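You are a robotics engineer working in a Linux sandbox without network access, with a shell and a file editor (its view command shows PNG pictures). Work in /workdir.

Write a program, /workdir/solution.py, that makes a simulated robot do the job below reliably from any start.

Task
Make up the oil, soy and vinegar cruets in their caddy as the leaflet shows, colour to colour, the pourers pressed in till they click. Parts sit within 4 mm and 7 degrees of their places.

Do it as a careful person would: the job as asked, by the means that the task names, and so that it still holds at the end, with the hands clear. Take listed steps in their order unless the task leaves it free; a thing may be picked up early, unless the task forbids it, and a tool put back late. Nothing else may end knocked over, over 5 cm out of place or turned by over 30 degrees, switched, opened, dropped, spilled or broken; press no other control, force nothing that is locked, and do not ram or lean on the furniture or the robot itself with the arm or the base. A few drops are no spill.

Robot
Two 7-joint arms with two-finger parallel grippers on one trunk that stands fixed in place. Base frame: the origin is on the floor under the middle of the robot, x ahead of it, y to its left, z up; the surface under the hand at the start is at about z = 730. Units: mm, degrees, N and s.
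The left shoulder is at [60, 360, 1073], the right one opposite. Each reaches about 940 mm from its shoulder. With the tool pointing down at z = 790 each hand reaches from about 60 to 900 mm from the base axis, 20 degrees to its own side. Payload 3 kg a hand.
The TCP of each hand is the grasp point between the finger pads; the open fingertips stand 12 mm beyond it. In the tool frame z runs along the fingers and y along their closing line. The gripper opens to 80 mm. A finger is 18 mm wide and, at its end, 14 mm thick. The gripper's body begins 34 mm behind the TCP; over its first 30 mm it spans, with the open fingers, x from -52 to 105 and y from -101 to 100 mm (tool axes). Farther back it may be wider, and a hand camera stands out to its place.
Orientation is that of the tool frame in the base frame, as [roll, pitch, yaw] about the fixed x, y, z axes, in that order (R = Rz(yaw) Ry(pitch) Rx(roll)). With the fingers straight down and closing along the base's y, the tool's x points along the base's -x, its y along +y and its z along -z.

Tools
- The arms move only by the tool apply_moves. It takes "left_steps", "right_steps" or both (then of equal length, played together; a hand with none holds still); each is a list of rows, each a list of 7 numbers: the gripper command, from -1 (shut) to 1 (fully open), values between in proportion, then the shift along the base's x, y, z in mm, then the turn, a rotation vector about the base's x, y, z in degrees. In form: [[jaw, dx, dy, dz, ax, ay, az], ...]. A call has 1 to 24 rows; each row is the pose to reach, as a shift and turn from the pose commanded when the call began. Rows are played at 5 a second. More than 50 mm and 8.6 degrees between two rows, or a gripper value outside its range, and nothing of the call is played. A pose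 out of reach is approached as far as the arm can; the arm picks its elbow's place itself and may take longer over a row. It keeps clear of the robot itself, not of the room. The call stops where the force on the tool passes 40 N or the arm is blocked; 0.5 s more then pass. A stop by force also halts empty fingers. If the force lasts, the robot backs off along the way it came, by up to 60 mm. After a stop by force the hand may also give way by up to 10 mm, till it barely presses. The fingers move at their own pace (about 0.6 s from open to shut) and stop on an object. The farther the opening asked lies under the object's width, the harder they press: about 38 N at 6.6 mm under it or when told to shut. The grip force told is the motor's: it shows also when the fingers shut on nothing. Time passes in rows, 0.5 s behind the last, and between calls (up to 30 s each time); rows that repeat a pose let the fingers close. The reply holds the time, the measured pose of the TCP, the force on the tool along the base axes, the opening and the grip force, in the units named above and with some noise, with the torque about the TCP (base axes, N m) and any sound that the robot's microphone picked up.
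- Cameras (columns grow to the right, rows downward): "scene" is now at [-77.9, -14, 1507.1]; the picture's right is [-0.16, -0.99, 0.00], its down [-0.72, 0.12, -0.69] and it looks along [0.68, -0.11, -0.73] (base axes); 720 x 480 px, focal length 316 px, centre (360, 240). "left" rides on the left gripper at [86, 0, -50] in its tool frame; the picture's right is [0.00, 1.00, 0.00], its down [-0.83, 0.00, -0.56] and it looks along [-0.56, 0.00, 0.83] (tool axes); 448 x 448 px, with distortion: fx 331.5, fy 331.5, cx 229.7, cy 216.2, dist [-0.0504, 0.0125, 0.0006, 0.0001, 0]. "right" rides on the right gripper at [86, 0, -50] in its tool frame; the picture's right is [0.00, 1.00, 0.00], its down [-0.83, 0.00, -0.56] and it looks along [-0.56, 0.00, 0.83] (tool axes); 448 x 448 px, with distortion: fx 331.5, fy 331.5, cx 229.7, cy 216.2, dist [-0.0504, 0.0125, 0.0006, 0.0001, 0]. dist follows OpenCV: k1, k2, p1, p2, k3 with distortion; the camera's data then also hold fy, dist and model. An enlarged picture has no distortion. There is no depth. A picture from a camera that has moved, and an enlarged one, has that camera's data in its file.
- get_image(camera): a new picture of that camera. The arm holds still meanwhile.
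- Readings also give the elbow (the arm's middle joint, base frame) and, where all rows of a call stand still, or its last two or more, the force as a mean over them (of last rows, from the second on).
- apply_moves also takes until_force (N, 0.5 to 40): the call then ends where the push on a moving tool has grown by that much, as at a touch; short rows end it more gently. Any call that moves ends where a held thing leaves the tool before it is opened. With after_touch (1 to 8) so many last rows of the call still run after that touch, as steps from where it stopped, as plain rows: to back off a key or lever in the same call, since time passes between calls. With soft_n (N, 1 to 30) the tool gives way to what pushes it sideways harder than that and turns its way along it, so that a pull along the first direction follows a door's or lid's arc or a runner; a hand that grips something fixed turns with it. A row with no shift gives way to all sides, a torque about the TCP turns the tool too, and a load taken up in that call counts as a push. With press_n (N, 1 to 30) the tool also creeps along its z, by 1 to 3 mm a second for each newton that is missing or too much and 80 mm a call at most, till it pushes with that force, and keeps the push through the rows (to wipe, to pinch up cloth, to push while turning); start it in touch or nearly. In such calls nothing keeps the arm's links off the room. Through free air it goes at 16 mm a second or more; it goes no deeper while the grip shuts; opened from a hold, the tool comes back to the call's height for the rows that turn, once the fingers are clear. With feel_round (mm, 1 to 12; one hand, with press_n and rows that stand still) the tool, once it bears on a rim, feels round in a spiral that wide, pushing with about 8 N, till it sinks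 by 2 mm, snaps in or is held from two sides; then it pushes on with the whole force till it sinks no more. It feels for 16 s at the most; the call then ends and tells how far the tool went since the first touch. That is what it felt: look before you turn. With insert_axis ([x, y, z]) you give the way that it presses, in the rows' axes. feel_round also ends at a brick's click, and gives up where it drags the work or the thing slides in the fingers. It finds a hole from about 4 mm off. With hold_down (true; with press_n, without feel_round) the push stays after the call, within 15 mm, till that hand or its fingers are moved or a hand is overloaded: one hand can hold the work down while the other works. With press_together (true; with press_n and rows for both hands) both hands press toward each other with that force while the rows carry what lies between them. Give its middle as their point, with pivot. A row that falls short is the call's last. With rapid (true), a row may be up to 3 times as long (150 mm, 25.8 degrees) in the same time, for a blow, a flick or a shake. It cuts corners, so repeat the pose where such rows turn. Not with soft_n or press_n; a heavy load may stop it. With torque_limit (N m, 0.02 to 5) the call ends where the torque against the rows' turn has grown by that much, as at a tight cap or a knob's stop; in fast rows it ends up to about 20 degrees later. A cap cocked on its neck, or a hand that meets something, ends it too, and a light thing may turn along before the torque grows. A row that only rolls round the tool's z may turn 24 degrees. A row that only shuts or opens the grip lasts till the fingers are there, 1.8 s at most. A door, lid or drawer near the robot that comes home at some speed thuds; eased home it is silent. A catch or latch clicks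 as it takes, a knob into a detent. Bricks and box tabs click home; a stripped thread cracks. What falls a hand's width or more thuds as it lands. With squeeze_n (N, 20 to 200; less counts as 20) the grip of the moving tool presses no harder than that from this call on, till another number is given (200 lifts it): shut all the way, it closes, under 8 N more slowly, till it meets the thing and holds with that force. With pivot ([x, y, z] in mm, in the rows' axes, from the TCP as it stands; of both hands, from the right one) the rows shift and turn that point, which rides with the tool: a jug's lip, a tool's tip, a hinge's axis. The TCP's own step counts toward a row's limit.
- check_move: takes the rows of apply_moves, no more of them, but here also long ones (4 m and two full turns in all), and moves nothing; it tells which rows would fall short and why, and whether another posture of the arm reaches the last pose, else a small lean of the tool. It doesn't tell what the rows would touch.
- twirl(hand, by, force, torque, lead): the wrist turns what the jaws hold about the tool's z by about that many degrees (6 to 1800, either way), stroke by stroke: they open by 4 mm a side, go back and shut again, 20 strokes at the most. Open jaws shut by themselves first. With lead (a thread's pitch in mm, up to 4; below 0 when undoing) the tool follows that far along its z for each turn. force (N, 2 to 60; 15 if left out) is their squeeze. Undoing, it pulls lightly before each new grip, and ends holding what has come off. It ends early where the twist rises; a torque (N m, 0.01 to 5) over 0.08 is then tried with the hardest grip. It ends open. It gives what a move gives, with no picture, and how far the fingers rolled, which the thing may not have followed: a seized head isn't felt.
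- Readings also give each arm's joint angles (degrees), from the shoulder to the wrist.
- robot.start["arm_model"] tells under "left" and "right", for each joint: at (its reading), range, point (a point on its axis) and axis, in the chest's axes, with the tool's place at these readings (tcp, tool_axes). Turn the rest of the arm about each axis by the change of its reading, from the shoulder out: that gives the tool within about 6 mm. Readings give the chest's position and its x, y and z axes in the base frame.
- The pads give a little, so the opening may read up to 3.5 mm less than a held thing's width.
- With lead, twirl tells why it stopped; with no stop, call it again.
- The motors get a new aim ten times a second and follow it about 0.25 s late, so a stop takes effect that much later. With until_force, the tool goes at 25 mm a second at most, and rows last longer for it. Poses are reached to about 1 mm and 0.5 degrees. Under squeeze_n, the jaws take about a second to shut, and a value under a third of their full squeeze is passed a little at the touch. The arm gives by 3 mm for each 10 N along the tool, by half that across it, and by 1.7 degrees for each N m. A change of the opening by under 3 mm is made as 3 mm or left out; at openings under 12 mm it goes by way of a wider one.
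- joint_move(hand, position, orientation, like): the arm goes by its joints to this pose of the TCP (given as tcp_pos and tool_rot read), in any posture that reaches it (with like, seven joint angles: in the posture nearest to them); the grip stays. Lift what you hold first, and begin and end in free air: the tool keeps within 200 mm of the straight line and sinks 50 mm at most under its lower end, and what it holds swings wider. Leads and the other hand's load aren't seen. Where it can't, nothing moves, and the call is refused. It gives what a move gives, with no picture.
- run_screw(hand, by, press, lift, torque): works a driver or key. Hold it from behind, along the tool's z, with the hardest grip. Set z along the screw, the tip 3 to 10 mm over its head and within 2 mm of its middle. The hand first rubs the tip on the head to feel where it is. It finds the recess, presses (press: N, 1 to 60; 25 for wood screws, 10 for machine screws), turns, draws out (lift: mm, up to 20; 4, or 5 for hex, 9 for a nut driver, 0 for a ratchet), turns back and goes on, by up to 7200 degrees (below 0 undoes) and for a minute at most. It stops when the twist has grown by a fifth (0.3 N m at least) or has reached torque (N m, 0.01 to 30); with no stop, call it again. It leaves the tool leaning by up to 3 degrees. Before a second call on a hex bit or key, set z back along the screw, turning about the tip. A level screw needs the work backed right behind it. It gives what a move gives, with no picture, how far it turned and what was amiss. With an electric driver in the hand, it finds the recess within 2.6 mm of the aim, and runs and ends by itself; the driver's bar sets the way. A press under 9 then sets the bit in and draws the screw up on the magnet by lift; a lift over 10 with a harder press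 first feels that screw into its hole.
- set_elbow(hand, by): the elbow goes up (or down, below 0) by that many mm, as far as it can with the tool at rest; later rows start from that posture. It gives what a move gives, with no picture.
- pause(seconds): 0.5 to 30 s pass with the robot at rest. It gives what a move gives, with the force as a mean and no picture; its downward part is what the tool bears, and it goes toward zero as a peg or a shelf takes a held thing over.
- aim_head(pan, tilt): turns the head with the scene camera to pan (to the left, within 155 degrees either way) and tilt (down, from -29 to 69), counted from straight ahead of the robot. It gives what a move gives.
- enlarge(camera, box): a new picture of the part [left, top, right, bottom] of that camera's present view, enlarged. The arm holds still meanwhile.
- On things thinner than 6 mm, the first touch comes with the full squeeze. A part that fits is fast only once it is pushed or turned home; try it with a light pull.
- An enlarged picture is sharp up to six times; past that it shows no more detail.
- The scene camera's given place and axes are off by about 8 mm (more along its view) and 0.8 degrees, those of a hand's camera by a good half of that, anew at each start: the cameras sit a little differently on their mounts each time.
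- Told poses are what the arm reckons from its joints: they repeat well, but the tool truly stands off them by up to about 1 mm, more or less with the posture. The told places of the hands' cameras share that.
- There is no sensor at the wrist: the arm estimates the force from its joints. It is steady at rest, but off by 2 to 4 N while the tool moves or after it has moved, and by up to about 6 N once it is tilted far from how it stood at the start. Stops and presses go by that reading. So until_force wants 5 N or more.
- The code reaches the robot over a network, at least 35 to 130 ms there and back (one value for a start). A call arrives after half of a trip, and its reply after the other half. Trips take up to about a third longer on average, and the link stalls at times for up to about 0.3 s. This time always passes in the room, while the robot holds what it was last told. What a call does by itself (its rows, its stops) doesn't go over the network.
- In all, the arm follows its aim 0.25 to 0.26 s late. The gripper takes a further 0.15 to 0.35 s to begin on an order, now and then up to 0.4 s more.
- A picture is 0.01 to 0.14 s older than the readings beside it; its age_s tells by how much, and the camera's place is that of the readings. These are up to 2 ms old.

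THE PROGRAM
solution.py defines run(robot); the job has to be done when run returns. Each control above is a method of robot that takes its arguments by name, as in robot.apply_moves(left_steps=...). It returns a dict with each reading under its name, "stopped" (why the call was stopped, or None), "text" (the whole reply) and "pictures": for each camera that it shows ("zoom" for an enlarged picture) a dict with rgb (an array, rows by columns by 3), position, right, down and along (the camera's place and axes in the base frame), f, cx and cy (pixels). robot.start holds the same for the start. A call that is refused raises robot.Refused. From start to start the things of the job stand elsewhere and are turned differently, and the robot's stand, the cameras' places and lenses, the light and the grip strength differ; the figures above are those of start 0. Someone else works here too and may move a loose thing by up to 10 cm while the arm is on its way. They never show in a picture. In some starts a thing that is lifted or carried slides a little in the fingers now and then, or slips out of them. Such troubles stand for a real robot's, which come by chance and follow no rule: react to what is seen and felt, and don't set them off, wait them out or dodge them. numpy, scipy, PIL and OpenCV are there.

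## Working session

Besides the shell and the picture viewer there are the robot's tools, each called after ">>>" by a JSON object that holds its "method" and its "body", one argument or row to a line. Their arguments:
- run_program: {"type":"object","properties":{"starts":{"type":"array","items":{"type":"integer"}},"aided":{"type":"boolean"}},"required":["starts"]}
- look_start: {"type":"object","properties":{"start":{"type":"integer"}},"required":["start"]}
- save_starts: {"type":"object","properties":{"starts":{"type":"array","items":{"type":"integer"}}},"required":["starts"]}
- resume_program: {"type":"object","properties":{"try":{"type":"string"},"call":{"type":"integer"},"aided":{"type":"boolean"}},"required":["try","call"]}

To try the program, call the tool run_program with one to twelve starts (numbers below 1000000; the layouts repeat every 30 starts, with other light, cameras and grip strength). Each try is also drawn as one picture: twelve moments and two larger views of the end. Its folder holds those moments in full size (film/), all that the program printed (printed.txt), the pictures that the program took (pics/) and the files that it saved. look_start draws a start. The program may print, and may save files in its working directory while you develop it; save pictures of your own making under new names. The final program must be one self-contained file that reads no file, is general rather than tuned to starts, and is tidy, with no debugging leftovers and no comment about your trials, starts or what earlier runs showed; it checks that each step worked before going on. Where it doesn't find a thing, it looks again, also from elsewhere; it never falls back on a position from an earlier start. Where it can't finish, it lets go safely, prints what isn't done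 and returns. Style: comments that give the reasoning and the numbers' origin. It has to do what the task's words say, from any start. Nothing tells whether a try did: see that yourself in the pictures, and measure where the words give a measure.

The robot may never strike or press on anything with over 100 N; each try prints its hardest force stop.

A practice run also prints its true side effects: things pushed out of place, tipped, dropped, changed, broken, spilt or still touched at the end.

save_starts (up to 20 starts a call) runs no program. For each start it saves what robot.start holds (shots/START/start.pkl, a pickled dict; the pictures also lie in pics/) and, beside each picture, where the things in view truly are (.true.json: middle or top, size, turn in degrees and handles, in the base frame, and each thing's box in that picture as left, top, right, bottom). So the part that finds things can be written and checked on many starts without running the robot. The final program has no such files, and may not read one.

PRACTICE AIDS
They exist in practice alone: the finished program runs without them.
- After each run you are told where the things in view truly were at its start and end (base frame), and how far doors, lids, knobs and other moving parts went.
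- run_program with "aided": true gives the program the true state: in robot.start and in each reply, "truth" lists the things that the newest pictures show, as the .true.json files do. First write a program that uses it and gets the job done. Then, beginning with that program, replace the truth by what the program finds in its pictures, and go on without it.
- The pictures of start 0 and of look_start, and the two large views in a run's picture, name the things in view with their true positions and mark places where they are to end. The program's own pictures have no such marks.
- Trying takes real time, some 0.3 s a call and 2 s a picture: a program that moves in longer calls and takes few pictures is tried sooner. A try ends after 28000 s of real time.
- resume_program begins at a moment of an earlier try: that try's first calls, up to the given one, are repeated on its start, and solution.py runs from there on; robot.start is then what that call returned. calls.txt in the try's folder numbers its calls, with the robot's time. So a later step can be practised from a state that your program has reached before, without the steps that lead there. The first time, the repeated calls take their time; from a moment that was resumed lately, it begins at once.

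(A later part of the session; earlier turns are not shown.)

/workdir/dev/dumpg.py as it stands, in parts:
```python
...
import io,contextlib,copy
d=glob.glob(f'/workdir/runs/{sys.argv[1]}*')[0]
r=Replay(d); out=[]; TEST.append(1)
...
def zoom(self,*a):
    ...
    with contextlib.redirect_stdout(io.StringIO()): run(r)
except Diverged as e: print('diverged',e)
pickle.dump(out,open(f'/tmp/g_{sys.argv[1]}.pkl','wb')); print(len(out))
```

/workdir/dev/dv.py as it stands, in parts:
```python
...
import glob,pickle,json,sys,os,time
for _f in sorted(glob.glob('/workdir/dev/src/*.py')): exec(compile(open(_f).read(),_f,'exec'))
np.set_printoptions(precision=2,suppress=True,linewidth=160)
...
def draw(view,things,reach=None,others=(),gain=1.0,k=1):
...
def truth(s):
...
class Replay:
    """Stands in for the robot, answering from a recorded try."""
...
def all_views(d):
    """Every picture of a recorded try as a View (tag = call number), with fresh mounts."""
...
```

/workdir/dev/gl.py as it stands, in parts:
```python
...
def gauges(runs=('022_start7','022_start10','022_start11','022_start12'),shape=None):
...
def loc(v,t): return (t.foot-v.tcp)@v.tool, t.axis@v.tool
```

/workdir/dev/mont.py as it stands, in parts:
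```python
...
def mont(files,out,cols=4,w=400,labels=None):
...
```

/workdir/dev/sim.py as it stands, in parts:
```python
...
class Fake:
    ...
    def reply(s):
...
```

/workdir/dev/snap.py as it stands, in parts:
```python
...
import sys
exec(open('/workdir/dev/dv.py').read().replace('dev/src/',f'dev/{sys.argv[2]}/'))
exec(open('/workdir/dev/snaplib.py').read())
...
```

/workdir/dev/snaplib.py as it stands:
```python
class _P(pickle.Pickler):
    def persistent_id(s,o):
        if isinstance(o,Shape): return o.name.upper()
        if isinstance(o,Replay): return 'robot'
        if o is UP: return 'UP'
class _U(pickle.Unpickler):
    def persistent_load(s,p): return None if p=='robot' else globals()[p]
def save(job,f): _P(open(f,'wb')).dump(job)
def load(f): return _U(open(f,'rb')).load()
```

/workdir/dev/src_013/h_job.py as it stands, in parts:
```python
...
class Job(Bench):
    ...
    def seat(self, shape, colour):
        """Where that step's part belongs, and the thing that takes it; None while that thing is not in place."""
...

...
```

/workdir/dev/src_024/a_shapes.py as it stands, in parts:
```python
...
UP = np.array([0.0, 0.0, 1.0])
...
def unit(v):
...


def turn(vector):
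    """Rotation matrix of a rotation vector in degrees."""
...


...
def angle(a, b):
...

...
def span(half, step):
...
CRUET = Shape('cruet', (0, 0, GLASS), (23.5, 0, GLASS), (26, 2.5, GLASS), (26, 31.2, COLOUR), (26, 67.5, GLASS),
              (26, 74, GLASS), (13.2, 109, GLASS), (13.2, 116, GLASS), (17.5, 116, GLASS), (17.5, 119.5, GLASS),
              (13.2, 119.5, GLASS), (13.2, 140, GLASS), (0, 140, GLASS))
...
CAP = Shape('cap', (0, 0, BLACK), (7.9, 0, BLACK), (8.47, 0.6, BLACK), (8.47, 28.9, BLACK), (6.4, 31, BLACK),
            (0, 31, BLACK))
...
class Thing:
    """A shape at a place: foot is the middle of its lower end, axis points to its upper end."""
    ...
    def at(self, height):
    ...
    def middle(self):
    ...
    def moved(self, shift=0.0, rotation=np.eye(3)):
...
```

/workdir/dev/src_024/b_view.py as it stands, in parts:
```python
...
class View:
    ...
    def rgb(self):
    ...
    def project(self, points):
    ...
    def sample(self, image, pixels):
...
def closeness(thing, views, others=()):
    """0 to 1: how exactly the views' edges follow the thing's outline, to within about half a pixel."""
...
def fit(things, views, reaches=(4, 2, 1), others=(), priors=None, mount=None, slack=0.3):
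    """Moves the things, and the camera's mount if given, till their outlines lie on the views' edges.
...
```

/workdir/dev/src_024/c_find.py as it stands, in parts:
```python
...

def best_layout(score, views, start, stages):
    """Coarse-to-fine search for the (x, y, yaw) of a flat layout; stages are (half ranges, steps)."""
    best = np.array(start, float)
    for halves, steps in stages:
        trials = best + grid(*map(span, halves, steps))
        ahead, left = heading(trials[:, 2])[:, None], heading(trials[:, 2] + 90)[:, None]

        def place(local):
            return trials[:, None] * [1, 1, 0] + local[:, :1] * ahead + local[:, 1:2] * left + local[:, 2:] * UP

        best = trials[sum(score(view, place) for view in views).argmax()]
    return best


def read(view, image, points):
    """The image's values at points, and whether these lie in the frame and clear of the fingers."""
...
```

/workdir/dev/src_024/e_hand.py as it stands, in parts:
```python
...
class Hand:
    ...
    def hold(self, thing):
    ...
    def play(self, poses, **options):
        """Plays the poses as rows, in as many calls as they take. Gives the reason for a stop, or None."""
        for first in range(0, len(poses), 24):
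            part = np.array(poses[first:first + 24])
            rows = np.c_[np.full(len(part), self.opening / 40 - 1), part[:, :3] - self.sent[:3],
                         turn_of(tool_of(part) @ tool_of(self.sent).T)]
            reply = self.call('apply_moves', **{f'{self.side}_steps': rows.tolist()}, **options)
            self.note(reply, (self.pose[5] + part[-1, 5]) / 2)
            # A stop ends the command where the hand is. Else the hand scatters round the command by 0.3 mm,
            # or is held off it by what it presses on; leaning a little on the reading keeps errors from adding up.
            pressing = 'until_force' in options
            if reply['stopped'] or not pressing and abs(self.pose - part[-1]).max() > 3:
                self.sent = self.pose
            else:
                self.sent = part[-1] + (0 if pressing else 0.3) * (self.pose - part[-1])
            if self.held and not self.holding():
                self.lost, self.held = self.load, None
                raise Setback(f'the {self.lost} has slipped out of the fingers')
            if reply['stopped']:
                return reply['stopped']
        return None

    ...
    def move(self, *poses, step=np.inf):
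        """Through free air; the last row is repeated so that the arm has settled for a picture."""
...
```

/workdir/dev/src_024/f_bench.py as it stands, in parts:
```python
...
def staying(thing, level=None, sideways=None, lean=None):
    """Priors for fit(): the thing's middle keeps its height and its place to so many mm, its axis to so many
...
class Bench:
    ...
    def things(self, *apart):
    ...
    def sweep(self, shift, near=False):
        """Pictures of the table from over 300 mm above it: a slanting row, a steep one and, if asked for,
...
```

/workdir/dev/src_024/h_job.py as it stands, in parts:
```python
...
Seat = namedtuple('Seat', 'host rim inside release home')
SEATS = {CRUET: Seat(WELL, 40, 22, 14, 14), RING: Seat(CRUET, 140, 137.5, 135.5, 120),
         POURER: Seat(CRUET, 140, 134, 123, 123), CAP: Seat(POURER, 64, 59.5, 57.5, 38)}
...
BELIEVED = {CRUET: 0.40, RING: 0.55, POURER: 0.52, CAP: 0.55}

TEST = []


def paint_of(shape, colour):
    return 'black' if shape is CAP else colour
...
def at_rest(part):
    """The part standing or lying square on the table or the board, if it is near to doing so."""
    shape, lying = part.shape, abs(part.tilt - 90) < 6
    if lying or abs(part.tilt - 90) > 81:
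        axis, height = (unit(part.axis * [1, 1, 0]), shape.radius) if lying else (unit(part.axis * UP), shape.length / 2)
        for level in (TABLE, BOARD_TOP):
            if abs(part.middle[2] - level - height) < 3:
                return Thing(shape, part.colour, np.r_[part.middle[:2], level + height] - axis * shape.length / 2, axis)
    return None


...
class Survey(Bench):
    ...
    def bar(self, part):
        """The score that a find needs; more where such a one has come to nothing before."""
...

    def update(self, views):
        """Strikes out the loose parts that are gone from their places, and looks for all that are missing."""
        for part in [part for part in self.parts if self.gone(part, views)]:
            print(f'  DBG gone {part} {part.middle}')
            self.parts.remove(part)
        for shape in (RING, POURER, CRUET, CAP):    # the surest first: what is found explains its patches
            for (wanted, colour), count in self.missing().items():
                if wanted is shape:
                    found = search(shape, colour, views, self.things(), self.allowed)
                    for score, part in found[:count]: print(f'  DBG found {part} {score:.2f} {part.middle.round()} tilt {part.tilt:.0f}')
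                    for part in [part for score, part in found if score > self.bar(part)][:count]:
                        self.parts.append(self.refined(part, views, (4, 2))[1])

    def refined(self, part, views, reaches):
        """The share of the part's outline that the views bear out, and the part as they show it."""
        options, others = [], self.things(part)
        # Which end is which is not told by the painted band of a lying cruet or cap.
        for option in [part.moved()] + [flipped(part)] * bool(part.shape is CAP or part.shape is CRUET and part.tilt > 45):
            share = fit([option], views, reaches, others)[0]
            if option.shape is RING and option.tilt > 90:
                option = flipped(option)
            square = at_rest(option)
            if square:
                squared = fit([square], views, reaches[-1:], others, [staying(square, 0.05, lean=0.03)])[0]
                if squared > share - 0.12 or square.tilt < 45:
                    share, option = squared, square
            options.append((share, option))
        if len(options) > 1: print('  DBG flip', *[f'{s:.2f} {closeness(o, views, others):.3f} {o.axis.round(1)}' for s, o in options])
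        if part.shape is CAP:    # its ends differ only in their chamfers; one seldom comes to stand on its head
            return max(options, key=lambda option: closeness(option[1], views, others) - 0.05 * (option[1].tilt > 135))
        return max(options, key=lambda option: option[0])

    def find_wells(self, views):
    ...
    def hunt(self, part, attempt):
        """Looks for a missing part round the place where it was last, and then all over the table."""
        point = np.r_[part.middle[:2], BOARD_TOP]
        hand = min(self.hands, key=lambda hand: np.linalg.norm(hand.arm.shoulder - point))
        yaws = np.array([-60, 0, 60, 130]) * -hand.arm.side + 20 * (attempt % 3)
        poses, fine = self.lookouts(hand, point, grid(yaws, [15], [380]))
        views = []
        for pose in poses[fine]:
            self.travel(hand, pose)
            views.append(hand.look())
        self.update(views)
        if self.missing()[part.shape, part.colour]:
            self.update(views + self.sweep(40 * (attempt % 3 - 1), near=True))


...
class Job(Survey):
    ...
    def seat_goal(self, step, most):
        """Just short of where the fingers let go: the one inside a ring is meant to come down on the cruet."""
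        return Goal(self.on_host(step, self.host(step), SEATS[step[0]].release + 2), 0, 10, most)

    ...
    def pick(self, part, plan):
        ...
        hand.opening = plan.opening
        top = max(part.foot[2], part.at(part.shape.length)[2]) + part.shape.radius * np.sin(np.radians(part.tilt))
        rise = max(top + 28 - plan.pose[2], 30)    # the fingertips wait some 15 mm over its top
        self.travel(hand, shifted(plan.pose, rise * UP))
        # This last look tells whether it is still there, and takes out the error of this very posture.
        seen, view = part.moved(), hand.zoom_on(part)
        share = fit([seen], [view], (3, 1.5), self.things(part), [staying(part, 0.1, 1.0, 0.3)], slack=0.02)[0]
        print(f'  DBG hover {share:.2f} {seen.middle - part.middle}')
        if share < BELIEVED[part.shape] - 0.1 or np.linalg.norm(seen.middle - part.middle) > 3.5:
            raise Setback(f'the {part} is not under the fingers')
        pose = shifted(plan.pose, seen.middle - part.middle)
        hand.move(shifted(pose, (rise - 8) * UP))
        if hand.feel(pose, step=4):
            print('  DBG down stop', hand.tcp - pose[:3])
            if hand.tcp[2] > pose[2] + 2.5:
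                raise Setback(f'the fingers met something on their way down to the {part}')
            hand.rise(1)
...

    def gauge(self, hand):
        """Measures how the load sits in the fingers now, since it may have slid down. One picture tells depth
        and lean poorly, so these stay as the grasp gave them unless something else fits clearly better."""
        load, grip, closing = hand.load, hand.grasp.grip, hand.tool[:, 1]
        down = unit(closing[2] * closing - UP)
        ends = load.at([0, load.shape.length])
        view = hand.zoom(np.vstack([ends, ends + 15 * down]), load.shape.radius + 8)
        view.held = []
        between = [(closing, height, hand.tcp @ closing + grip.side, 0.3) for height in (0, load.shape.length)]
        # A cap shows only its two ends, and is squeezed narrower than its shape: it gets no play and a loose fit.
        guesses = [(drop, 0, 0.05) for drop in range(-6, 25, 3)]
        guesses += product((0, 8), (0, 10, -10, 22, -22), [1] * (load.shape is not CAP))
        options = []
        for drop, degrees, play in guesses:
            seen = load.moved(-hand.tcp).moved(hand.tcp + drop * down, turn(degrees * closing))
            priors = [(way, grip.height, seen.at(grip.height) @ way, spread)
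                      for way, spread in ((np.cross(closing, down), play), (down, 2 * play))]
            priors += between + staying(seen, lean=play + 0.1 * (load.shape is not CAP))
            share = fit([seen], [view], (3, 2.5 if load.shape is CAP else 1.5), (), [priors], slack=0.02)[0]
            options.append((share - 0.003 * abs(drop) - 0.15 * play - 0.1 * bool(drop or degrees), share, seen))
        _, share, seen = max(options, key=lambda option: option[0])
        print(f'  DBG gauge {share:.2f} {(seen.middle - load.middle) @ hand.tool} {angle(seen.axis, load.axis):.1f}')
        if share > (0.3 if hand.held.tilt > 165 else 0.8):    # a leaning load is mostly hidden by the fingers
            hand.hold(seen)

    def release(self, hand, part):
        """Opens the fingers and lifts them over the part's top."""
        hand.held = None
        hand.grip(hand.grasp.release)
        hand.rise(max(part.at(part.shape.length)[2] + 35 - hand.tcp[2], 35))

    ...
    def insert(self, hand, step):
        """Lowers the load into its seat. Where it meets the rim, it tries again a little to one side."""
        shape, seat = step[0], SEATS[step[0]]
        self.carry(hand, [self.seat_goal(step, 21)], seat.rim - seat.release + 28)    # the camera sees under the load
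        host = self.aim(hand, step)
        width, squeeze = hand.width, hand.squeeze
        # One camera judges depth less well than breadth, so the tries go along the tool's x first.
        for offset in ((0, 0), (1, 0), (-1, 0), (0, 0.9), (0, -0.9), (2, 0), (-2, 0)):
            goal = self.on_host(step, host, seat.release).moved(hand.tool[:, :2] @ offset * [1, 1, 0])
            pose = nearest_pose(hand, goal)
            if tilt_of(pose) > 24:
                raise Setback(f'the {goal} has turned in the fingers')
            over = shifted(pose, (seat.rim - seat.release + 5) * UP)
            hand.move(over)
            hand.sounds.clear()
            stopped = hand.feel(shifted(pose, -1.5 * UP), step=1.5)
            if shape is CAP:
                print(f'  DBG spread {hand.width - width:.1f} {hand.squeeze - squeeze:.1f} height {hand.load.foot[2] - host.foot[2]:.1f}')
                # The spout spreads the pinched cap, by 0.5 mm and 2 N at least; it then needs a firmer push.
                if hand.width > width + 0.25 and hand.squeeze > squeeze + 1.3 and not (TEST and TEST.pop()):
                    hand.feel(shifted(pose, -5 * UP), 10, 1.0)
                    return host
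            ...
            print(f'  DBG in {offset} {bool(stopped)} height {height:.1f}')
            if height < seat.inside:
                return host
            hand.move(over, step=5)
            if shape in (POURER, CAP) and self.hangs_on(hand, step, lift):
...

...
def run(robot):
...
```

```bash
cd /workdir && export OMP_NUM_THREADS=1 OPENBLAS_NUM_THREADS=1 && cat > /tmp/t3.py <<'E'
exec(open('/workdir/dev/dv.py').read()); exec(open('/workdir/dev/snaplib.py').read())
job=load('/tmp/snap/024_start12_588_recover.pkl')
V,M=all_views('/workdir/runs/024_start12')
for v in V: v.mount=job.hands[v.hand=='right'].mount
cap=Thing(CAP,'black',np.array([860.4,109.4,738.47])+15.5*unit(np.array([1,.05,0])),[-1,-.05,0])
ims=[]
for v in V:
    if v.zoom and np.linalg.norm(v.project(cap.middle)-v.size/2)<60:
        print(v.tag,v.hand,v.tcp,v.eye,unit(cap.middle-v.eye),fit([cap.moved()],[v],(2,.8),job.things()))
        ims.append(draw(v,[cap],2,job.things(),gain=1.3))
print([ (t['name'],t['centre'],t.get('turn')) for t in truth(12) if 'cap' in t['name']])
mont(ims,'/tmp/m.png',4,448)
E
python3 /tmp/t3.py
```

```text
89 left [817.7 156.5 908.4] [756.85 225.5  963.09] [ 0.38 -0.42 -0.82] [np.float64(0.5702175915241241)]
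93 left [853.6 100.7 862.6] [903.65 146.16 945.25] [-0.2  -0.17 -0.96] [np.float64(0.45538298186005616)]
298 right [661.4 -71.4 941.6] [ 590.06 -115.41  993.61] [ 0.62  0.52 -0.59] [np.float64(0.0)]
582 left [815.2 155.9 911.6] [754.57 225.32 966.38] [ 0.38 -0.42 -0.82] [np.float64(0.5202615341867309)]
587 left [850.9 101.3 864.4] [901.77 146.78 946.84] [-0.19 -0.17 -0.97] [np.float64(0.4582437062408866)]
[('dust cap', [862.0, 108.0, 738.0], None), ('dust cap', [769.0, -287.0, 757.0], None), ('dust cap', [764.0, -323.0, 757.0], None)]
```

View /tmp/m.png

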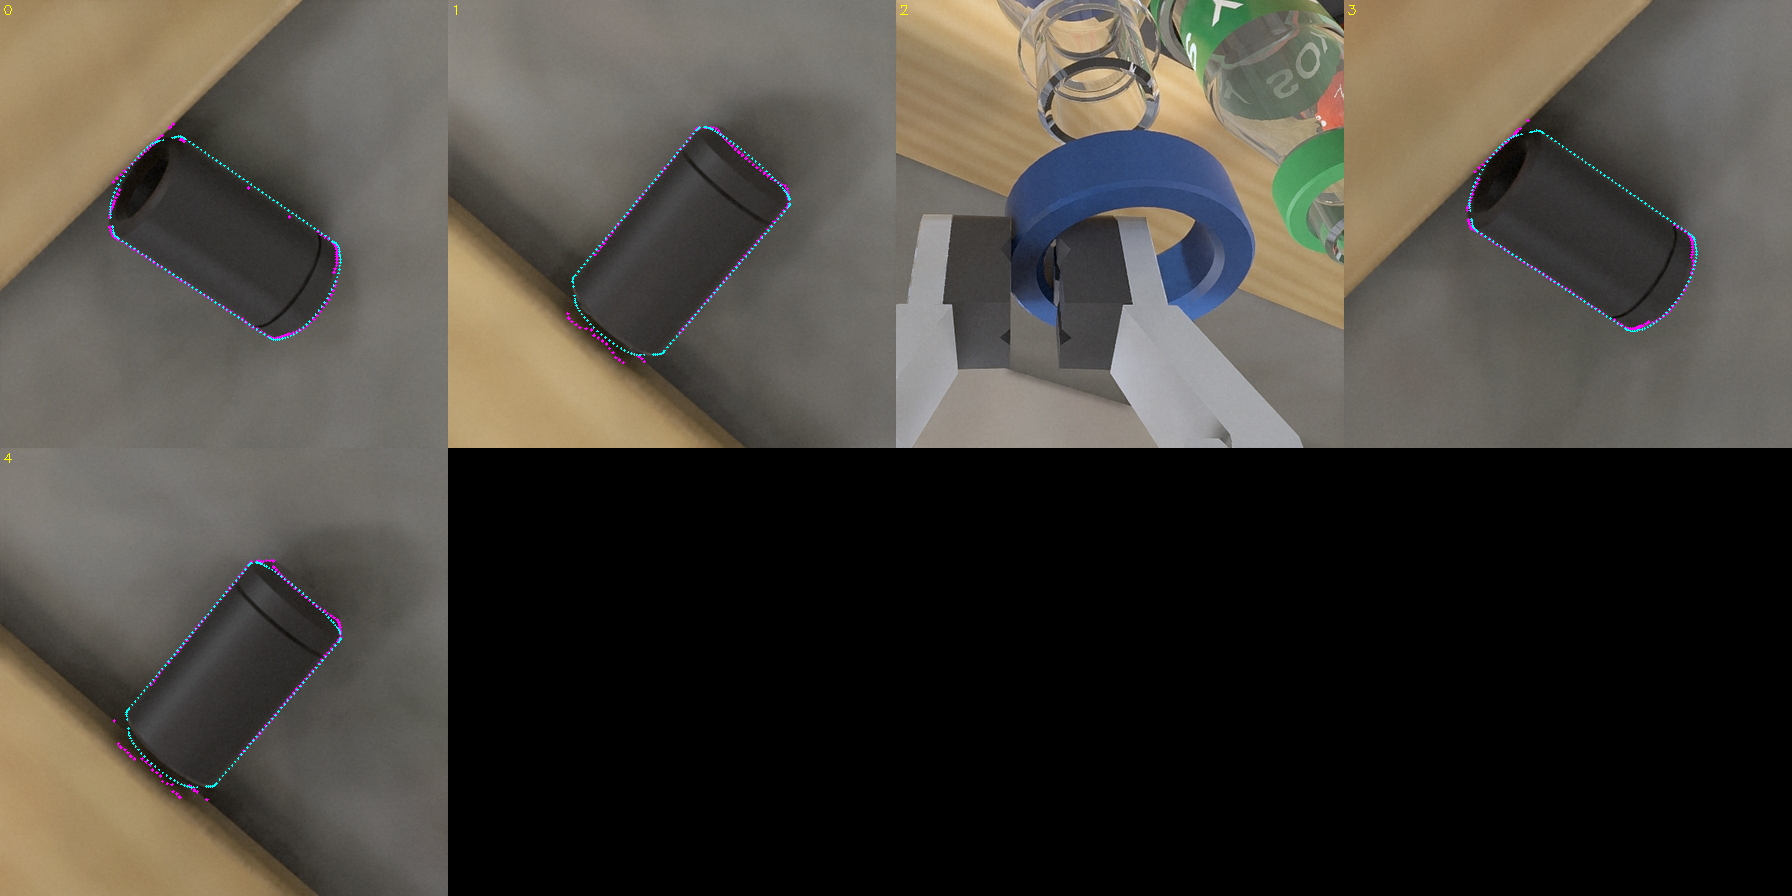

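```bash
cd /workdir && export OMP_NUM_THREADS=1 OPENBLAS_NUM_THREADS=1 && cat > dev/dumpi.py <<'E'
# replays a run with the sources of that time and dumps every close inspection: python3 dev/dumpi.py RUN SRC
import sys
exec(open('/workdir/dev/dv.py').read().replace('dev/src/',f'dev/{sys.argv[2]}/'))
exec(open('/workdir/dev/snaplib.py').read())
import io,contextlib,copy
d=glob.glob(f'/workdir/runs/{sys.argv[1]}*')[0]
r=Replay(d); out=[]; globals().get('TEST',[]).append(1)
o=Survey.refined
def refined(self,part,views,reaches):
    res=o(self,part,views,reaches)
    out.append(dict(call=r.i-1,part=part.moved(),res=(res[0],res[1].moved()),views=views,reaches=reaches,others=[t.moved() for t in self.things(part)]))
    return res
Survey.refined=refined
try:
    with contextlib.redirect_stdout(io.StringIO()): run(r)
except Diverged as e: print('diverged',e)
save(out,f'/tmp/i_{sys.argv[1]}.pkl'); print(len(out))
E
(for p in "14 28" "8 22" "11 12"; do for s in $p; do timeout 280 python3 dev/dumpi.py 024_start$s src_024 & done; wait; done) 2>&1 | tail; ls -la /tmp/i_*
```

```text
37
44
29
36
36
35
-rw-r--r-- 1 agent agent 47121871 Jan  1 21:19 /tmp/i_024_start11.pkl
-rw-r--r-- 1 agent agent 48321356 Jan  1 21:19 /tmp/i_024_start12.pkl
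-rw-r--r-- 1 agent agent 37484559 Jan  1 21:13 /tmp/i_024_start14.pkl
-rw-r--r-- 1 agent agent 36274706 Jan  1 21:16 /tmp/i_024_start22.pkl
-rw-r--r-- 1 agent agent 47150767 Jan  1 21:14 /tmp/i_024_start28.pkl
-rw-r--r-- 1 agent agent 27814450 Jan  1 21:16 /tmp/i_024_start8.pkl
```

```bash
cd /workdir && export OMP_NUM_THREADS=1 OPENBLAS_NUM_THREADS=1 && cat > /tmp/t4.py <<'E'
exec(open('/workdir/dev/dv.py').read()); exec(open('/workdir/dev/snaplib.py').read())
import matplotlib
def profile(cap,v,H):
    toward=v.eye-cap.middle; toward=unit(toward-toward@cap.axis*cap.axis)
    out=turn(np.outer(span(50,5),cap.axis))@toward
    P=cap.at(H)[:,None]+CAP.radius*out
    return np.log(v.sample(v.rgb.mean(-1),v.project(P))+4).mean(1)
H=np.arange(0,31.01,.25); rows=[]
for s in (12,14,8,22,28,11):
    for e in load(f'/tmp/i_024_start{s}.pkl'):
        if e['part'].shape is CAP and len(e['reaches'])==3:
            cap=e['res'][1]; txt=''
            for v in e['views']:
                p=profile(cap,v,H); dip=np.minimum(p[:-8],p[8:])-p[4:-4]; h=H[4:-4]
                a=(h>23)&(h<28.5); b=(h>2.5)&(h<8)
                txt+=f' | top {dip[a].max():.2f}@{h[a][dip[a].argmax()]:.1f} foot {dip[b].max():.2f}@{h[b][dip[b].argmax()]:.1f} cos {unit(cap.middle-v.eye)@cap.axis:.1f}'
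            print(s,e['call'],f"{e['res'][0]:.2f} tilt {cap.tilt:.0f} z {cap.middle[2]:.0f}",txt)
E
sed -i 's/^import matplotlib//' /tmp/t4.py; python3 /tmp/t4.py
```

```text
12 93 0.51 tilt 90 z 738  | top 0.02@26.0 foot 0.94@4.2 cos -0.4 | top 0.01@26.5 foot 0.74@4.0 cos 0.2
12 101 0.92 tilt 0 z 757  | top 0.03@28.2 foot 0.02@3.0 cos -0.8 | top 0.03@26.8 foot 0.00@7.8 cos -0.8
12 472 0.92 tilt 0 z 746  | top 0.02@27.0 foot 0.01@4.0 cos -0.8 | top 0.01@27.8 foot 0.01@7.8 cos -0.8
12 504 0.92 tilt 0 z 757  | top 0.02@24.8 foot 0.02@4.0 cos -0.8 | top 0.04@27.8 foot 0.01@6.5 cos -0.8
12 587 0.48 tilt 90 z 738  | top 0.01@27.0 foot 0.94@4.5 cos -0.4 | top 0.02@24.0 foot 0.80@3.8 cos 0.2
14 66 0.87 tilt 0 z 745  | top 0.03@26.5 foot 0.02@4.5 cos -0.6 | top 0.05@23.5 foot 0.03@4.0 cos -0.6
14 572 0.98 tilt 0 z 758  | top 0.03@26.8 foot 0.05@4.5 cos -0.8 | top 0.04@24.5 foot 0.04@2.8 cos -0.8
14 597 0.96 tilt 0 z 745  | top 0.01@27.0 foot 0.01@5.2 cos -0.8 | top 0.01@26.2 foot 0.00@6.5 cos -0.8
14 629 0.96 tilt 0 z 746  | top 0.04@26.8 foot 0.04@7.0 cos -0.8 | top 0.04@26.0 foot 0.02@5.2 cos -0.8
14 661 0.88 tilt 90 z 738  | top 1.06@25.5 foot 0.04@6.5 cos 0.0 | top 0.89@25.5 foot 0.05@7.5 cos 0.2
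14 686 0.97 tilt 0 z 746  | top 0.06@28.0 foot 0.04@5.5 cos -0.8 | top 0.05@24.2 foot 0.03@3.5 cos -0.8
8 87 0.99 tilt 0 z 758  | top 0.02@26.8 foot 0.02@5.2 cos -0.8 | top 0.01@26.2 foot 0.04@3.2 cos -0.8
8 409 0.98 tilt 0 z 746  | top 0.01@27.2 foot 0.00@5.0 cos -0.8 | top 0.01@23.5 foot -0.00@3.2 cos -0.8
8 445 0.99 tilt 0 z 757  | top 0.01@27.5 foot 0.01@5.0 cos -0.8 | top 0.01@27.0 foot 0.01@7.5 cos -0.8
8 478 0.58 tilt 90 z 738  | top 0.81@25.5 foot 0.01@6.2 cos 0.0 | top 0.33@25.8 foot 0.00@4.8 cos -0.5
8 503 0.98 tilt 0 z 746  | top 0.02@27.2 foot 0.00@5.2 cos -0.8 | top 0.00@27.5 foot -0.00@5.2 cos -0.8
22 84 0.99 tilt 0 z 758  | top 0.03@23.5 foot 0.01@3.5 cos -0.8 | top 0.01@24.8 foot -0.00@7.0 cos -0.8
22 431 0.97 tilt 0 z 746  | top 0.02@26.2 foot 0.01@6.5 cos -0.8 | top 0.04@26.0 foot 0.01@3.8 cos -0.8
22 463 0.98 tilt 0 z 758  | top 0.09@25.2 foot 0.02@5.5 cos -0.8 | top 0.01@26.5 foot 0.00@5.0 cos -0.8
22 494 0.66 tilt 90 z 738  | top 1.04@25.2 foot 0.01@7.8 cos 0.2 | top 0.48@25.5 foot 0.02@3.5 cos -0.3
22 521 0.83 tilt 90 z 738  | top 0.27@26.0 foot 0.01@5.8 cos -0.4 | top 0.81@25.0 foot 0.01@3.5 cos 0.4
22 546 0.97 tilt 0 z 746  | top 0.04@24.8 foot 0.01@5.5 cos -0.8 | top 0.05@26.2 foot 0.01@6.5 cos -0.8
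28 86 0.99 tilt 0 z 758  | top 0.01@28.0 foot 0.01@7.5 cos -0.6 | top 0.02@27.5 foot -0.00@7.8 cos -0.6
28 111 0.89 tilt 0 z 758  | top 0.01@26.5 foot 0.02@4.2 cos -0.6 | top 0.02@24.0 foot 0.00@4.8 cos -0.6
28 708 0.98 tilt 0 z 745  | top 0.01@27.2 foot 0.01@6.0 cos -0.8 | top 0.01@24.0 foot 0.01@3.0 cos -0.8
28 741 0.98 tilt 0 z 745  | top 0.01@27.5 foot 0.01@4.2 cos -0.8 | top 0.01@27.2 foot 0.00@3.8 cos -0.8
28 774 0.62 tilt 90 z 738  | top 0.70@25.2 foot 0.01@6.5 cos 0.2 | top 0.38@25.5 foot 0.02@5.0 cos -0.3
28 798 0.99 tilt 0 z 745  | top 0.02@27.8 foot 0.01@2.8 cos -0.8 | top 0.01@26.2 foot 0.00@7.5 cos -0.8
11 542 0.95 tilt 0 z 758  | top 0.15@25.0 foot 0.03@3.8 cos -1.0 | top 0.04@27.0 foot 0.07@7.2 cos -0.8
11 581 0.97 tilt 0 z 758  | top 0.03@26.8 foot 0.02@7.2 cos -0.8 | top 0.05@27.8 foot 0.03@6.0 cos -0.8
11 614 0.00 tilt 0 z 758  | top 0.00@25.8 foot 0.00@4.2 cos -0.8 | top -0.01@24.2 foot 0.01@3.2 cos -0.8
11 622 0.88 tilt 0 z 758  | top 0.07@24.5 foot 0.05@3.8 cos -0.8 | top 0.03@28.0 foot 0.03@4.5 cos -0.8
```

```bash
cd /workdir
python3 - <<'E'
import re
def sub(f,a,b):
    p='/workdir/dev/src/'+f; s=open(p).read(); assert s.count(a)==1,(f,a,s.count(a)); open(p,'w').write(s.replace(a,b))
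sub('e_hand.py',"""            # A stop ends the command where the hand is. Else the hand scatters round the command by 0.3 mm,
            # or is held off it by what it presses on; leaning a little on the reading keeps errors from adding up.
            pressing = 'until_force' in options
            if reply['stopped'] or not pressing and abs(self.pose - part[-1]).max() > 3:
                self.sent = self.pose
            else:
                self.sent = part[-1] + (0 if pressing else 0.3) * (self.pose - part[-1])
""","""            # A stop ends the command where the hand is. What the hand presses on holds it off the command till
            # the next free move. That scatters by 0.3 mm; leaning a little on the reading keeps errors from adding up.
            free = 'until_force' not in options and (part[-1] != self.sent).any()
            if reply['stopped'] or free and abs(self.pose - part[-1]).max() > 3:
                self.sent = self.pose
            else:
                self.sent = part[-1] + 0.3 * free * (self.pose - part[-1])
""")
sub('c_find.py','''def best_layout(''','''def groove(cap, views):
    """How dark a line runs round the cap 5.6 mm from its closed end. Seen from the side, the groove there
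    dips the log of the brightness by 0.3 or more; the plain wall varies by 0.05."""
    dips = [0.0]
    for view in views:
        toward = np.cross(np.cross(cap.axis, view.eye - cap.middle), cap.axis)
        wall = cap.at(25.4 + span(3.5, 0.25))[:, None] + CAP.radius * turn(np.outer(span(50, 5), cap.axis)) @ unit(toward)
        light = np.log(view.sample(view.rgb.mean(-1), view.project(wall)) + 4).mean(1)
        dips.append((np.minimum(light[:-8], light[8:]) - light[4:-4]).max())
    return max(dips)


def best_layout(''')
sub('h_job.py',"""        if len(options) > 1: print('  DBG flip', *[f'{s:.2f} {closeness(o, views, others):.3f} {o.axis.round(1)}' for s, o in options])
        if part.shape is CAP:    # its ends differ only in their chamfers; one seldom comes to stand on its head
            return max(options, key=lambda option: closeness(option[1], views, others) - 0.05 * (option[1].tilt > 135))
        return max(options, key=lambda option: option[0])
""","""        if part.shape is not CAP:
            return max(options, key=lambda option: option[0])
        # A cap's ends differ in the groove and in their chamfers; one seldom comes to stand on its head.
        share, cap = max(options, key=lambda option: groove(option[1], views) + closeness(option[1], views, others) -
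                         0.05 * (option[1].tilt > 135))
        if len(reaches) > 2: print('  DBG flip', *[f'{s:.2f} {groove(o, views):.2f} {closeness(o, views, others):.2f} {o.axis.round(1)}' for s, o in options])
        return share + min(groove(cap, views), 0.25), cap    # lying in its own shadow, it has a faint outline
""")
sub('h_job.py',"abs(part.middle[2] - level - height) < 3:","abs(part.middle[2] - level - height) < 5:")
sub('h_job.py','''    def update(self, views):
''','''    def update(self, views, lenience=0.0):
''')
sub('h_job.py',"if score > self.bar(part)][:count]","if score + lenience > self.bar(part)][:count]")
sub('h_job.py',"""            self.update(views + self.sweep(40 * (attempt % 3 - 1), near=True))""","""            # A fainter find gets its turn with each attempt; the close look that follows has the last word.
            self.update(views + self.sweep(40 * (attempt % 3 - 1), near=True), min(0.05 * attempt, 0.3))""")
sub('h_job.py',"if share < BELIEVED[part.shape] - 0.1 or np.linalg.norm(seen.middle - part.middle) > 3.5:","if share < 0.28 or np.linalg.norm(seen.middle - part.middle) > 3.5:    # an empty place gives under 0.1")
sub('h_job.py',"SEATS[step[0]].release + 2), 0, 10, most)","SEATS[step[0]].release + 5), 0, 10, most)")
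sub('h_job.py',"seat.rim - seat.release + 28)","seat.rim - seat.release + 25)")
sub('h_job.py',"Seat(CRUET, 140, 137.5, 135.5, 120)","Seat(CRUET, 140, 137.8, 135.5, 120)")
sub('h_job.py',"""        width, squeeze = hand.width, hand.squeeze
""","""        width, squeeze, rim = hand.width, hand.squeeze, seat.rim
""")
sub('h_job.py',"""            if height < seat.inside:
                return host
""","""            rim = max(rim, min(height, seat.rim + 2))    # a miss tells by how much the heights read too high
            if height < seat.inside + rim - seat.rim:
                return host
""")
sub('h_job.py',"and not (TEST and TEST.pop()):",":")
sub('h_job.py',"squeeze + 1.3 :","squeeze + 1.3:")
sub('h_job.py',"""TEST = []


""","")
E
cat > /tmp/t5.py <<'E'
exec(open('/workdir/dev/gl.py').read())
def gauge(v,mode):
    load,grip,closing=v.before,v.grip,v.tool[:,1]; tcp=v.tcp
    down = unit(closing[2] * closing - UP)
    between = [(closing, height, tcp @ closing + grip.side, 0.3) for height in (0, load.shape.length)]
    guesses = [(drop, 0, 0.05) for drop in range(-6, 25, 3)]
    guesses += product((0, 8), (0, 10, -10, 22, -22), [1] * (load.shape is not CAP))
    options=[]
    for drop, degrees, play in guesses:
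        seen = load.moved(-tcp).moved(tcp + drop * down, turn(degrees * closing))
        priors = [(way, grip.height, seen.at(grip.height) @ way, spread)
                  for way, spread in ((np.cross(closing, down), play), (down, 2 * play if mode==0 or load.shape is CAP else max(0.7,2*play)))]
        priors += between + staying(seen, lean=play + 0.1 * (load.shape is not CAP))
        share = fit([seen], [v], (3, 2.5 if load.shape is CAP else 1.5), (), [priors], slack=0.02)[0]
        if mode and play==1 and angle(seen.axis,load.axis)<3.5: continue
        options.append((share - 0.003 * abs(drop) - 0.15 * play - 0.1 * bool(drop or degrees), share, seen))
    return max(options,key=lambda o:o[0])[1:]
import sys
for v in gauges([f'024_start{s}' for s in sys.argv[1:]]):
    if v.before.shape is CAP: continue
    s,t=gauge(v,1); d0=(v.after.middle-v.before.middle)@v.tool; d1=(t.middle-v.before.middle)@v.tool
    up=loc(v,v.before)[1][2]<-.96
    if up and (abs(d0-d1).max()>.7 or s<.5): print(v.run[9:],v.call,v.before,'old',d0,f'{angle(v.after.axis,v.before.axis):.1f} new {s:.2f}',d1,f'{angle(t.axis,v.before.axis):.1f}')
E
export OMP_NUM_THREADS=1 OPENBLAS_NUM_THREADS=1; (python3 /tmp/t5.py 14 8 22 > /tmp/a.txt & python3 /tmp/t5.py 28 11 12 > /tmp/b.txt; wait); cat /tmp/a.txt /tmp/b.txt
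```

```text
14 185 red ring old [ 1.81  0.57 -1.04] 1.1 new 0.61 [0.01 0.32 0.5 ] 0.0
14 198 red ring old [ 0.83 -0.05  0.19] 0.5 new 0.78 [ 0.   -0.33  0.89] 0.0
14 244 red ring old [ 1.55  0.58 -0.86] 1.0 new 0.74 [0.01 0.3  0.47] 0.0
14 269 green ring old [ 1.54  0.27 -0.44] 0.6 new 0.95 [0.03 0.58 0.77] 0.0
8 149 green cruet old [-0.05  0.2   0.01] 0.0 new 0.45 [-0.07  0.21  0.08] 0.1
22 146 green cruet old [ 0.19 -0.32  0.04] 0.2 new 0.58 [ 0.02 -0.39  0.85] 0.0
22 251 blue ring old [-0.73 -0.   -1.16] 1.1 new 0.35 [-0.43 -0.02 -1.13] 0.0
22 255 blue ring old [ 0.01 -0.01  0.04] 0.0 new 0.39 [-0.02  0.04  0.16] 0.0
22 277 blue ring old [ 0.81 -0.87  0.18] 0.4 new 1.00 [ 0.02 -0.56  0.79] 0.0
22 364 green pourer old [0.07 0.4  0.16] 0.2 new 0.88 [-0.    0.24  0.93] 0.1
28 173 red cruet old [-0.7  -0.03 -0.08] 0.6 new 0.68 [-0.49 -0.14 -1.28] 0.4
28 197 green cruet old [-0.02 -0.21  0.01] 0.0 new 0.40 [-0.04 -0.21  0.1 ] 0.0
28 282 green ring old [ 1.74 -0.19 -1.24] 0.4 new 0.69 [ 0.02 -0.35  0.2 ] 0.0
28 364 blue ring old [ 0.97 -0.09  0.68] 0.4 new 0.92 [0.02 0.32 1.56] 0.1
11 189 green cruet old [-0.09  0.38 -0.  ] 0.1 new 0.48 [-0.1   0.38  0.02] 0.1
11 193 green cruet old [ 0.35 -0.1   0.04] 0.3 new 0.46 [ 0.17 -0.06  1.4 ] 0.2
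12 138 red cruet old [-0.4   0.4  -0.06] 0.3 new 0.61 [-0.21  0.45 -0.86] 0.2
12 165 green cruet old [-0.19  0.3  -0.03] 0.2 new 0.41 [-0.07  0.31 -0.64] 0.1
12 169 green cruet old [0.12 0.09 0.01] 0.1 new 0.43 [0.1  0.08 0.1 ] 0.1
12 218 red ring old [ 2.42  0.72 -1.39] 0.8 new 0.66 [0.03 1.03 0.8 ] 0.0
12 243 red ring old [1.05 0.12 0.2 ] 0.2 new 0.93 [ 0.03 -0.29  1.12] 0.1
12 269 green ring old [ 1.31  0.11 -0.22] 0.2 new 0.92 [ 0.02 -0.39  0.91] 0.1
```

```bash
cd /workdir && python3 - <<'E'
def sub(f,a,b):
    p='/workdir/dev/src/'+f; s=open(p).read(); assert s.count(a)==1,(f,a,s.count(a)); open(p,'w').write(s.replace(a,b))
s=open('/workdir/dev/src/h_job.py').read()
a=s.index("    def gauge(self, hand):"); b=s.index("    def release(self, hand, part):")
new='''    def gauge(self, hand):
        """Measures how the load sits in the fingers now, since it may have slid down. One picture tells depth
        and lean poorly, so these stay as the grasp gave them unless something else fits clearly better."""
        load, grip, closing = hand.load, hand.grasp.grip, hand.tool[:, 1]
        down, upright, cap = unit(closing[2] * closing - UP), hand.held.tilt > 165, load.shape is CAP
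        if cap and not upright:
            return    # the fingers hide all but a glimpse of it
        ends = load.at([0, load.shape.length])
        view = hand.zoom(np.vstack([ends, ends + 15 * down]), load.shape.radius + 8)
        view.held = []
        between = [(closing, height, hand.tcp @ closing + grip.side, 0.3) for height in (0, load.shape.length)]
        # A cap shows only its two ends, and is squeezed narrower than its shape: it gets no play and a loose fit.
        guesses = [(drop, 0, False) for drop in range(-6, 25, 3)]
        guesses += [] if cap else product((0, 8), (0, 10, -10, 22, -22), [True])
        options = []
        for drop, degrees, swung in guesses:
            sideways, downward, lean = (1, 2, 1.1) if swung else (0.05, 0.1, 0.05) if cap else (0.05, 0.7, 0.15)
            seen = load.moved(-hand.tcp).moved(hand.tcp + drop * down, turn(degrees * closing))
            priors = [(way, grip.height, seen.at(grip.height) @ way, spread)
                      for way, spread in ((np.cross(closing, down), sideways), (down, downward))]
            priors += between + staying(seen, lean=lean)
            share = fit([seen], [view], (3, 2.5 if cap else 1.5), (), [priors], slack=0.02)[0]
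            if not swung or angle(seen.axis, load.axis) > 3.5:    # else the play has only served a wrong depth
                options.append((share - 0.003 * abs(drop) - 0.15 * swung - 0.1 * bool(drop or degrees), share, seen))
        _, share, seen = max(options, key=lambda option: option[0])
        print(f'  DBG gauge {share:.2f} {(seen.middle - load.middle) @ hand.tool} {angle(seen.axis, load.axis):.1f}')
        if share > (0.3 if upright else 0.8):    # a leaning load is mostly hidden by the fingers
            hand.hold(seen)

'''
open('/workdir/dev/src/h_job.py','w').write(s[:a]+new+s[b:])
E
cat > /tmp/t6.py <<'E'
exec(open('/workdir/dev/dv.py').read()); exec(open('/workdir/dev/snaplib.py').read())
job=load('/tmp/snap/024_start12_60_fetch_early.pkl')
for s in (12,14,8,22,28):
  for e in load(f'/tmp/i_024_start{s}.pkl'):
    if e['part'].shape is CAP and e['part'].tilt>45:
        job.things=lambda *a:e['others']
        r=job.refined(e['part'],e['views'],e['reaches']); print(s,e['call'],len(e['reaches']),f'{r[0]:.2f}',r[1].middle,r[1].axis)
E
export OMP_NUM_THREADS=1 OPENBLAS_NUM_THREADS=1; python3 /tmp/t6.py; cat dev/sim.py | head -120
```

```text
12 59 2 0.77 [861.72 108.33 738.46] [ 1.    0.05 -0.  ]
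  DBG flip 0.51 0.03 0.33 [-1. -0.  0.] 0.48 0.89 0.28 [ 1.   0.1 -0. ]
12 93 3 0.73 [860.87 109.46 738.48] [ 1.    0.05 -0.  ]
12 578 2 0.81 [861.98 108.19 738.44] [ 1.    0.06 -0.  ]
  DBG flip 0.48 0.02 0.35 [-1. -0.  0.] 0.47 0.87 0.33 [ 1.   0.1 -0. ]
12 587 3 0.72 [860.91 109.45 738.47] [ 1.    0.05 -0.  ]
14 59 2 0.88 [ 703.52 -441.67  738.47] [-0.08 -1.    0.  ]
  DBG flip 0.87 0.03 0.12 [ 0.  0. -1.] 0.87 0.04 0.70 [-0.  0.  1.]
14 66 3 0.91 [ 808.95 -437.44  745.5 ] [-0.  0.  1.]
  DBG flip 0.88 1.04 0.55 [-0.1 -1.   0. ] 0.78 0.05 0.46 [ 0.1  1.  -0. ]
14 661 3 1.13 [ 703.06 -441.25  738.47] [-0.07 -1.    0.  ]
8 55 2 0.69 [ 702.09 -385.5   739.41] [-0.08  0.99  0.13]
  DBG flip 0.54 0.01 0.23 [-0.  1.  0.] 0.58 0.72 0.38 [-0. -1. -0.]
8 478 3 0.83 [ 701.92 -386.99  738.46] [-0. -1. -0.]
22 54 2 0.94 [ 762.94 -546.06  738.46] [ 0.09 -1.   -0.  ]
  DBG flip 0.66 0.76 0.38 [ 0.1 -1.   0. ] 0.58 0.01 0.26 [-0.1  1.  -0. ]
22 494 3 0.91 [ 763.11 -546.19  738.45] [ 0.08 -1.    0.  ]
  DBG flip 0.83 1.80 0.36 [0. 1. 0.] 0.79 0.02 0.31 [-0. -1. -0.]
22 521 3 1.08 [435.92  79.63 738.46] [0.02 1.   0.  ]
28 53 2 0.70 [ 699.   -637.36  738.47] [-0.07  1.    0.  ]
  DBG flip 0.99 0.01 0.10 [ 0.  0. -1.] 0.99 0.01 0.59 [-0. -0.  1.]
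28 86 3 1.00 [ 771.26 -244.02  757.5 ] [-0. -0.  1.]
  DBG flip 0.88 0.05 0.13 [ 0. -0. -1.] 0.89 0.02 0.57 [-0. -0.  1.]
28 111 3 0.91 [ 817.25 -609.07  757.51] [-0. -0.  1.]
  DBG flip 0.53 0.02 0.28 [ 0.  1. -0.] 0.62 0.71 0.35 [ 0. -1.  0.]
28 774 3 0.87 [ 698.12 -638.36  738.46] [ 0.01 -1.    0.  ]
# kinematic dry run of the job on a true layout, with perfect sight:  python3 dev/sim.py 0 1 2 [-v]
exec(open('/workdir/dev/dv.py').read())
import io,contextlib,traceback
class Fake:
    class Refused(Exception): pass
    def __init__(s,n):
        s.start=pickle.load(open(f'/workdir/shots/{n}/start.pkl','rb'))
        s.arm={h:Arm(h,s.start) for h in('left','right')}; s.j={h:np.array(s.start[h+'_joint angles']) for h in s.arm}; s.w={h:80. for h in s.arm}
        s.calls=Counter(); s.worst=(99,None); s.minspare=99; s.job=None
    def reply(s):
        o={'stopped':None,'heard':'snap'}
        for h,a in s.arm.items():
            _,_,t,R=a.chain(s.j[h][None])
            o.update({h+'_tcp_pos':t[0],h+'_tool_rot':Rotation.from_matrix(R[0]).as_euler('xyz',degrees=True),h+'_joint angles':s.j[h],h+'_width':s.w[h],h+'_grip_force':5})
        return o
    def apply_moves(s,left_steps=None,right_steps=None,**k):
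        s.calls['move']+=1
        h='left' if left_steps else 'right'; r=np.array(left_steps or right_steps); a=s.arm[h]
        hand=s.job.hands[h=='right']
        _,_,t,R=a.chain(s.j[h][None])
        P=pose_of(t+r[:,1:4],turn(r[:,4:])@R[0],hand.pose[5])
        post,spare=a.follow(s.j[h],P[:,None]); s.j[h]=post[-1,0]
        if spare[0]<s.minspare: s.minspare=spare[0]
        if spare[0]<0: print('  LIMIT',h,spare,P[-1],s.j[h])
        w=(r[-1,0]+1)*40
        s.w[h]=hand.grasp.grip.width if w==0 and hand.grasp else w; hand.sent=hand.pose
        return s.reply()
    def joint_move(s,hand,position,orientation,like):
        s.calls['unwind']+=1; a=s.arm[hand]; _,_,t,R=a.chain(np.array(like)[None])
        goal=a.pose(np.array(position),Rotation.from_euler('xyz',orientation,degrees=True).as_matrix())
        s.j[hand]=a.follow(np.array(like),np.linspace(a.pose(t[0],R[0]),goal,12)[:,None])[0][-1,0]
        return s.reply()
def layout(n,sign=1):
    T=truth(n); get=lambda name:[t for t in T if name in t['name']]
    c=get('caddy')[0]['centre'] if get('caddy') else np.array(get('green tr')[0]['centre'])+[230,765,0]; b=[c[0]+20,c[1],745]; L=get('leaflet')
    wells=[Thing(WELL,k,[c[0],c[1]+d,742]) for k,d in zip(COLOURS,(88,0,-88))]
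    leaf=np.array([L[0]['centre'][0]-96.5,L[0]['centre'][1],90+L[0]['yaw']]) if L else np.r_[b[:2]+np.array({1:(178,-280),2:(180,-336),4:(180,-280),7:(176,-280),11:(184,-312)}.get(n,(174,-300))),0]
    parts=[]; bc=np.array(b,float)
    for shape,name in((CRUET,'cruet'),(RING,'ring'),(POURER,'pourer'),(CAP,'cap')):
        for i,t in enumerate([t for t in get(name) if 'leaflet' not in t['name']]):
            m=np.array(t['centre'],float); ax=UP
            col='black' if shape is CAP else COLOURS[('oil','soy','vinegar').index(t['name'].split()[0])] if shape is CRUET else COLOURS[i]
            out=(m-bc)[:2]/BOARD_HALF; out=np.eye(3)[abs(out).argmax()]*np.sign(out[abs(out).argmax()])
            if shape is POURER: ax=heading(t['yaw']+180)*np.sin(np.radians(t['tilt']))+UP*np.cos(np.radians(t['tilt'])); m[2]+=.35
            elif t['tilt']>80:
                ax=heading(t['yaw']+90); ax=ax*(sign if shape is CAP else np.sign(ax@out)); m[2]=730+shape.radius
            elif t['tilt']>3: ax=np.cos(np.radians(t['tilt']))*UP+np.sin(np.radians(t['tilt']))*out
            elif shape is CAP: m[2]+=.5
            parts.append(Thing(shape,col,m-ax*shape.length/2,ax))
    return wells,np.array([b[0],b[1],0.]),leaf,parts,bool(L)
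def fit(things,*a,**k): return [1.0]*len(things)
def match(*a,**k): return np.ones(1),1.0
Hand.look=lambda s:s.view()
Hand.zoom=lambda s,*a:s.view()
Job.update=lambda s,v:None
Job.gauge=lambda s,h:None
Job.refined=lambda s,p,v,r:(1.0,p)
def dry(n,verbose=False,sign=1):
    R=Fake(n); J=R.job=Job(R); wells,board,leaf,parts,hasL=layout(n,sign)
    def set_out(shift):
        J.sweep(0); J.wells=wells; J.lay_out(board,leaf); J.parts=parts
        for h in J.hands: J.tour(h)
    J.set_out=set_out
    buf=io.StringIO(); t=time.process_time()
    with contextlib.redirect_stdout(buf):
        try: J.work()
        except Exception: traceback.print_exc(file=buf)
    L=buf.getvalue().splitlines()
    moves=[l for l in L if ': seat' in l or ': move' in l]
    print(f'start {n}: parts {len(parts)+len(J.placed)} placed {len(J.placed)} moves {len(moves)} {dict(R.calls)} spare {R.minspare:.0f} cpu {time.process_time()-t:.0f} leaflet {hasL}')
    seen=set()
    for l in L:
        hard=l in moves and float(l.split('cost ')[1].split()[0])>9
        if (verbose and not l.startswith('  DBG')) or hard or ('DBG' not in l and l not in seen): print('   ',l[:200]); seen.add(l)
    return J
if __name__=='__main__':
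    for a in sys.argv[1:]:
        if a[0]!='-': dry(int(a),'-v' in sys.argv,-1 if '-s' in sys.argv else 1); sys.stdout.flush()
```

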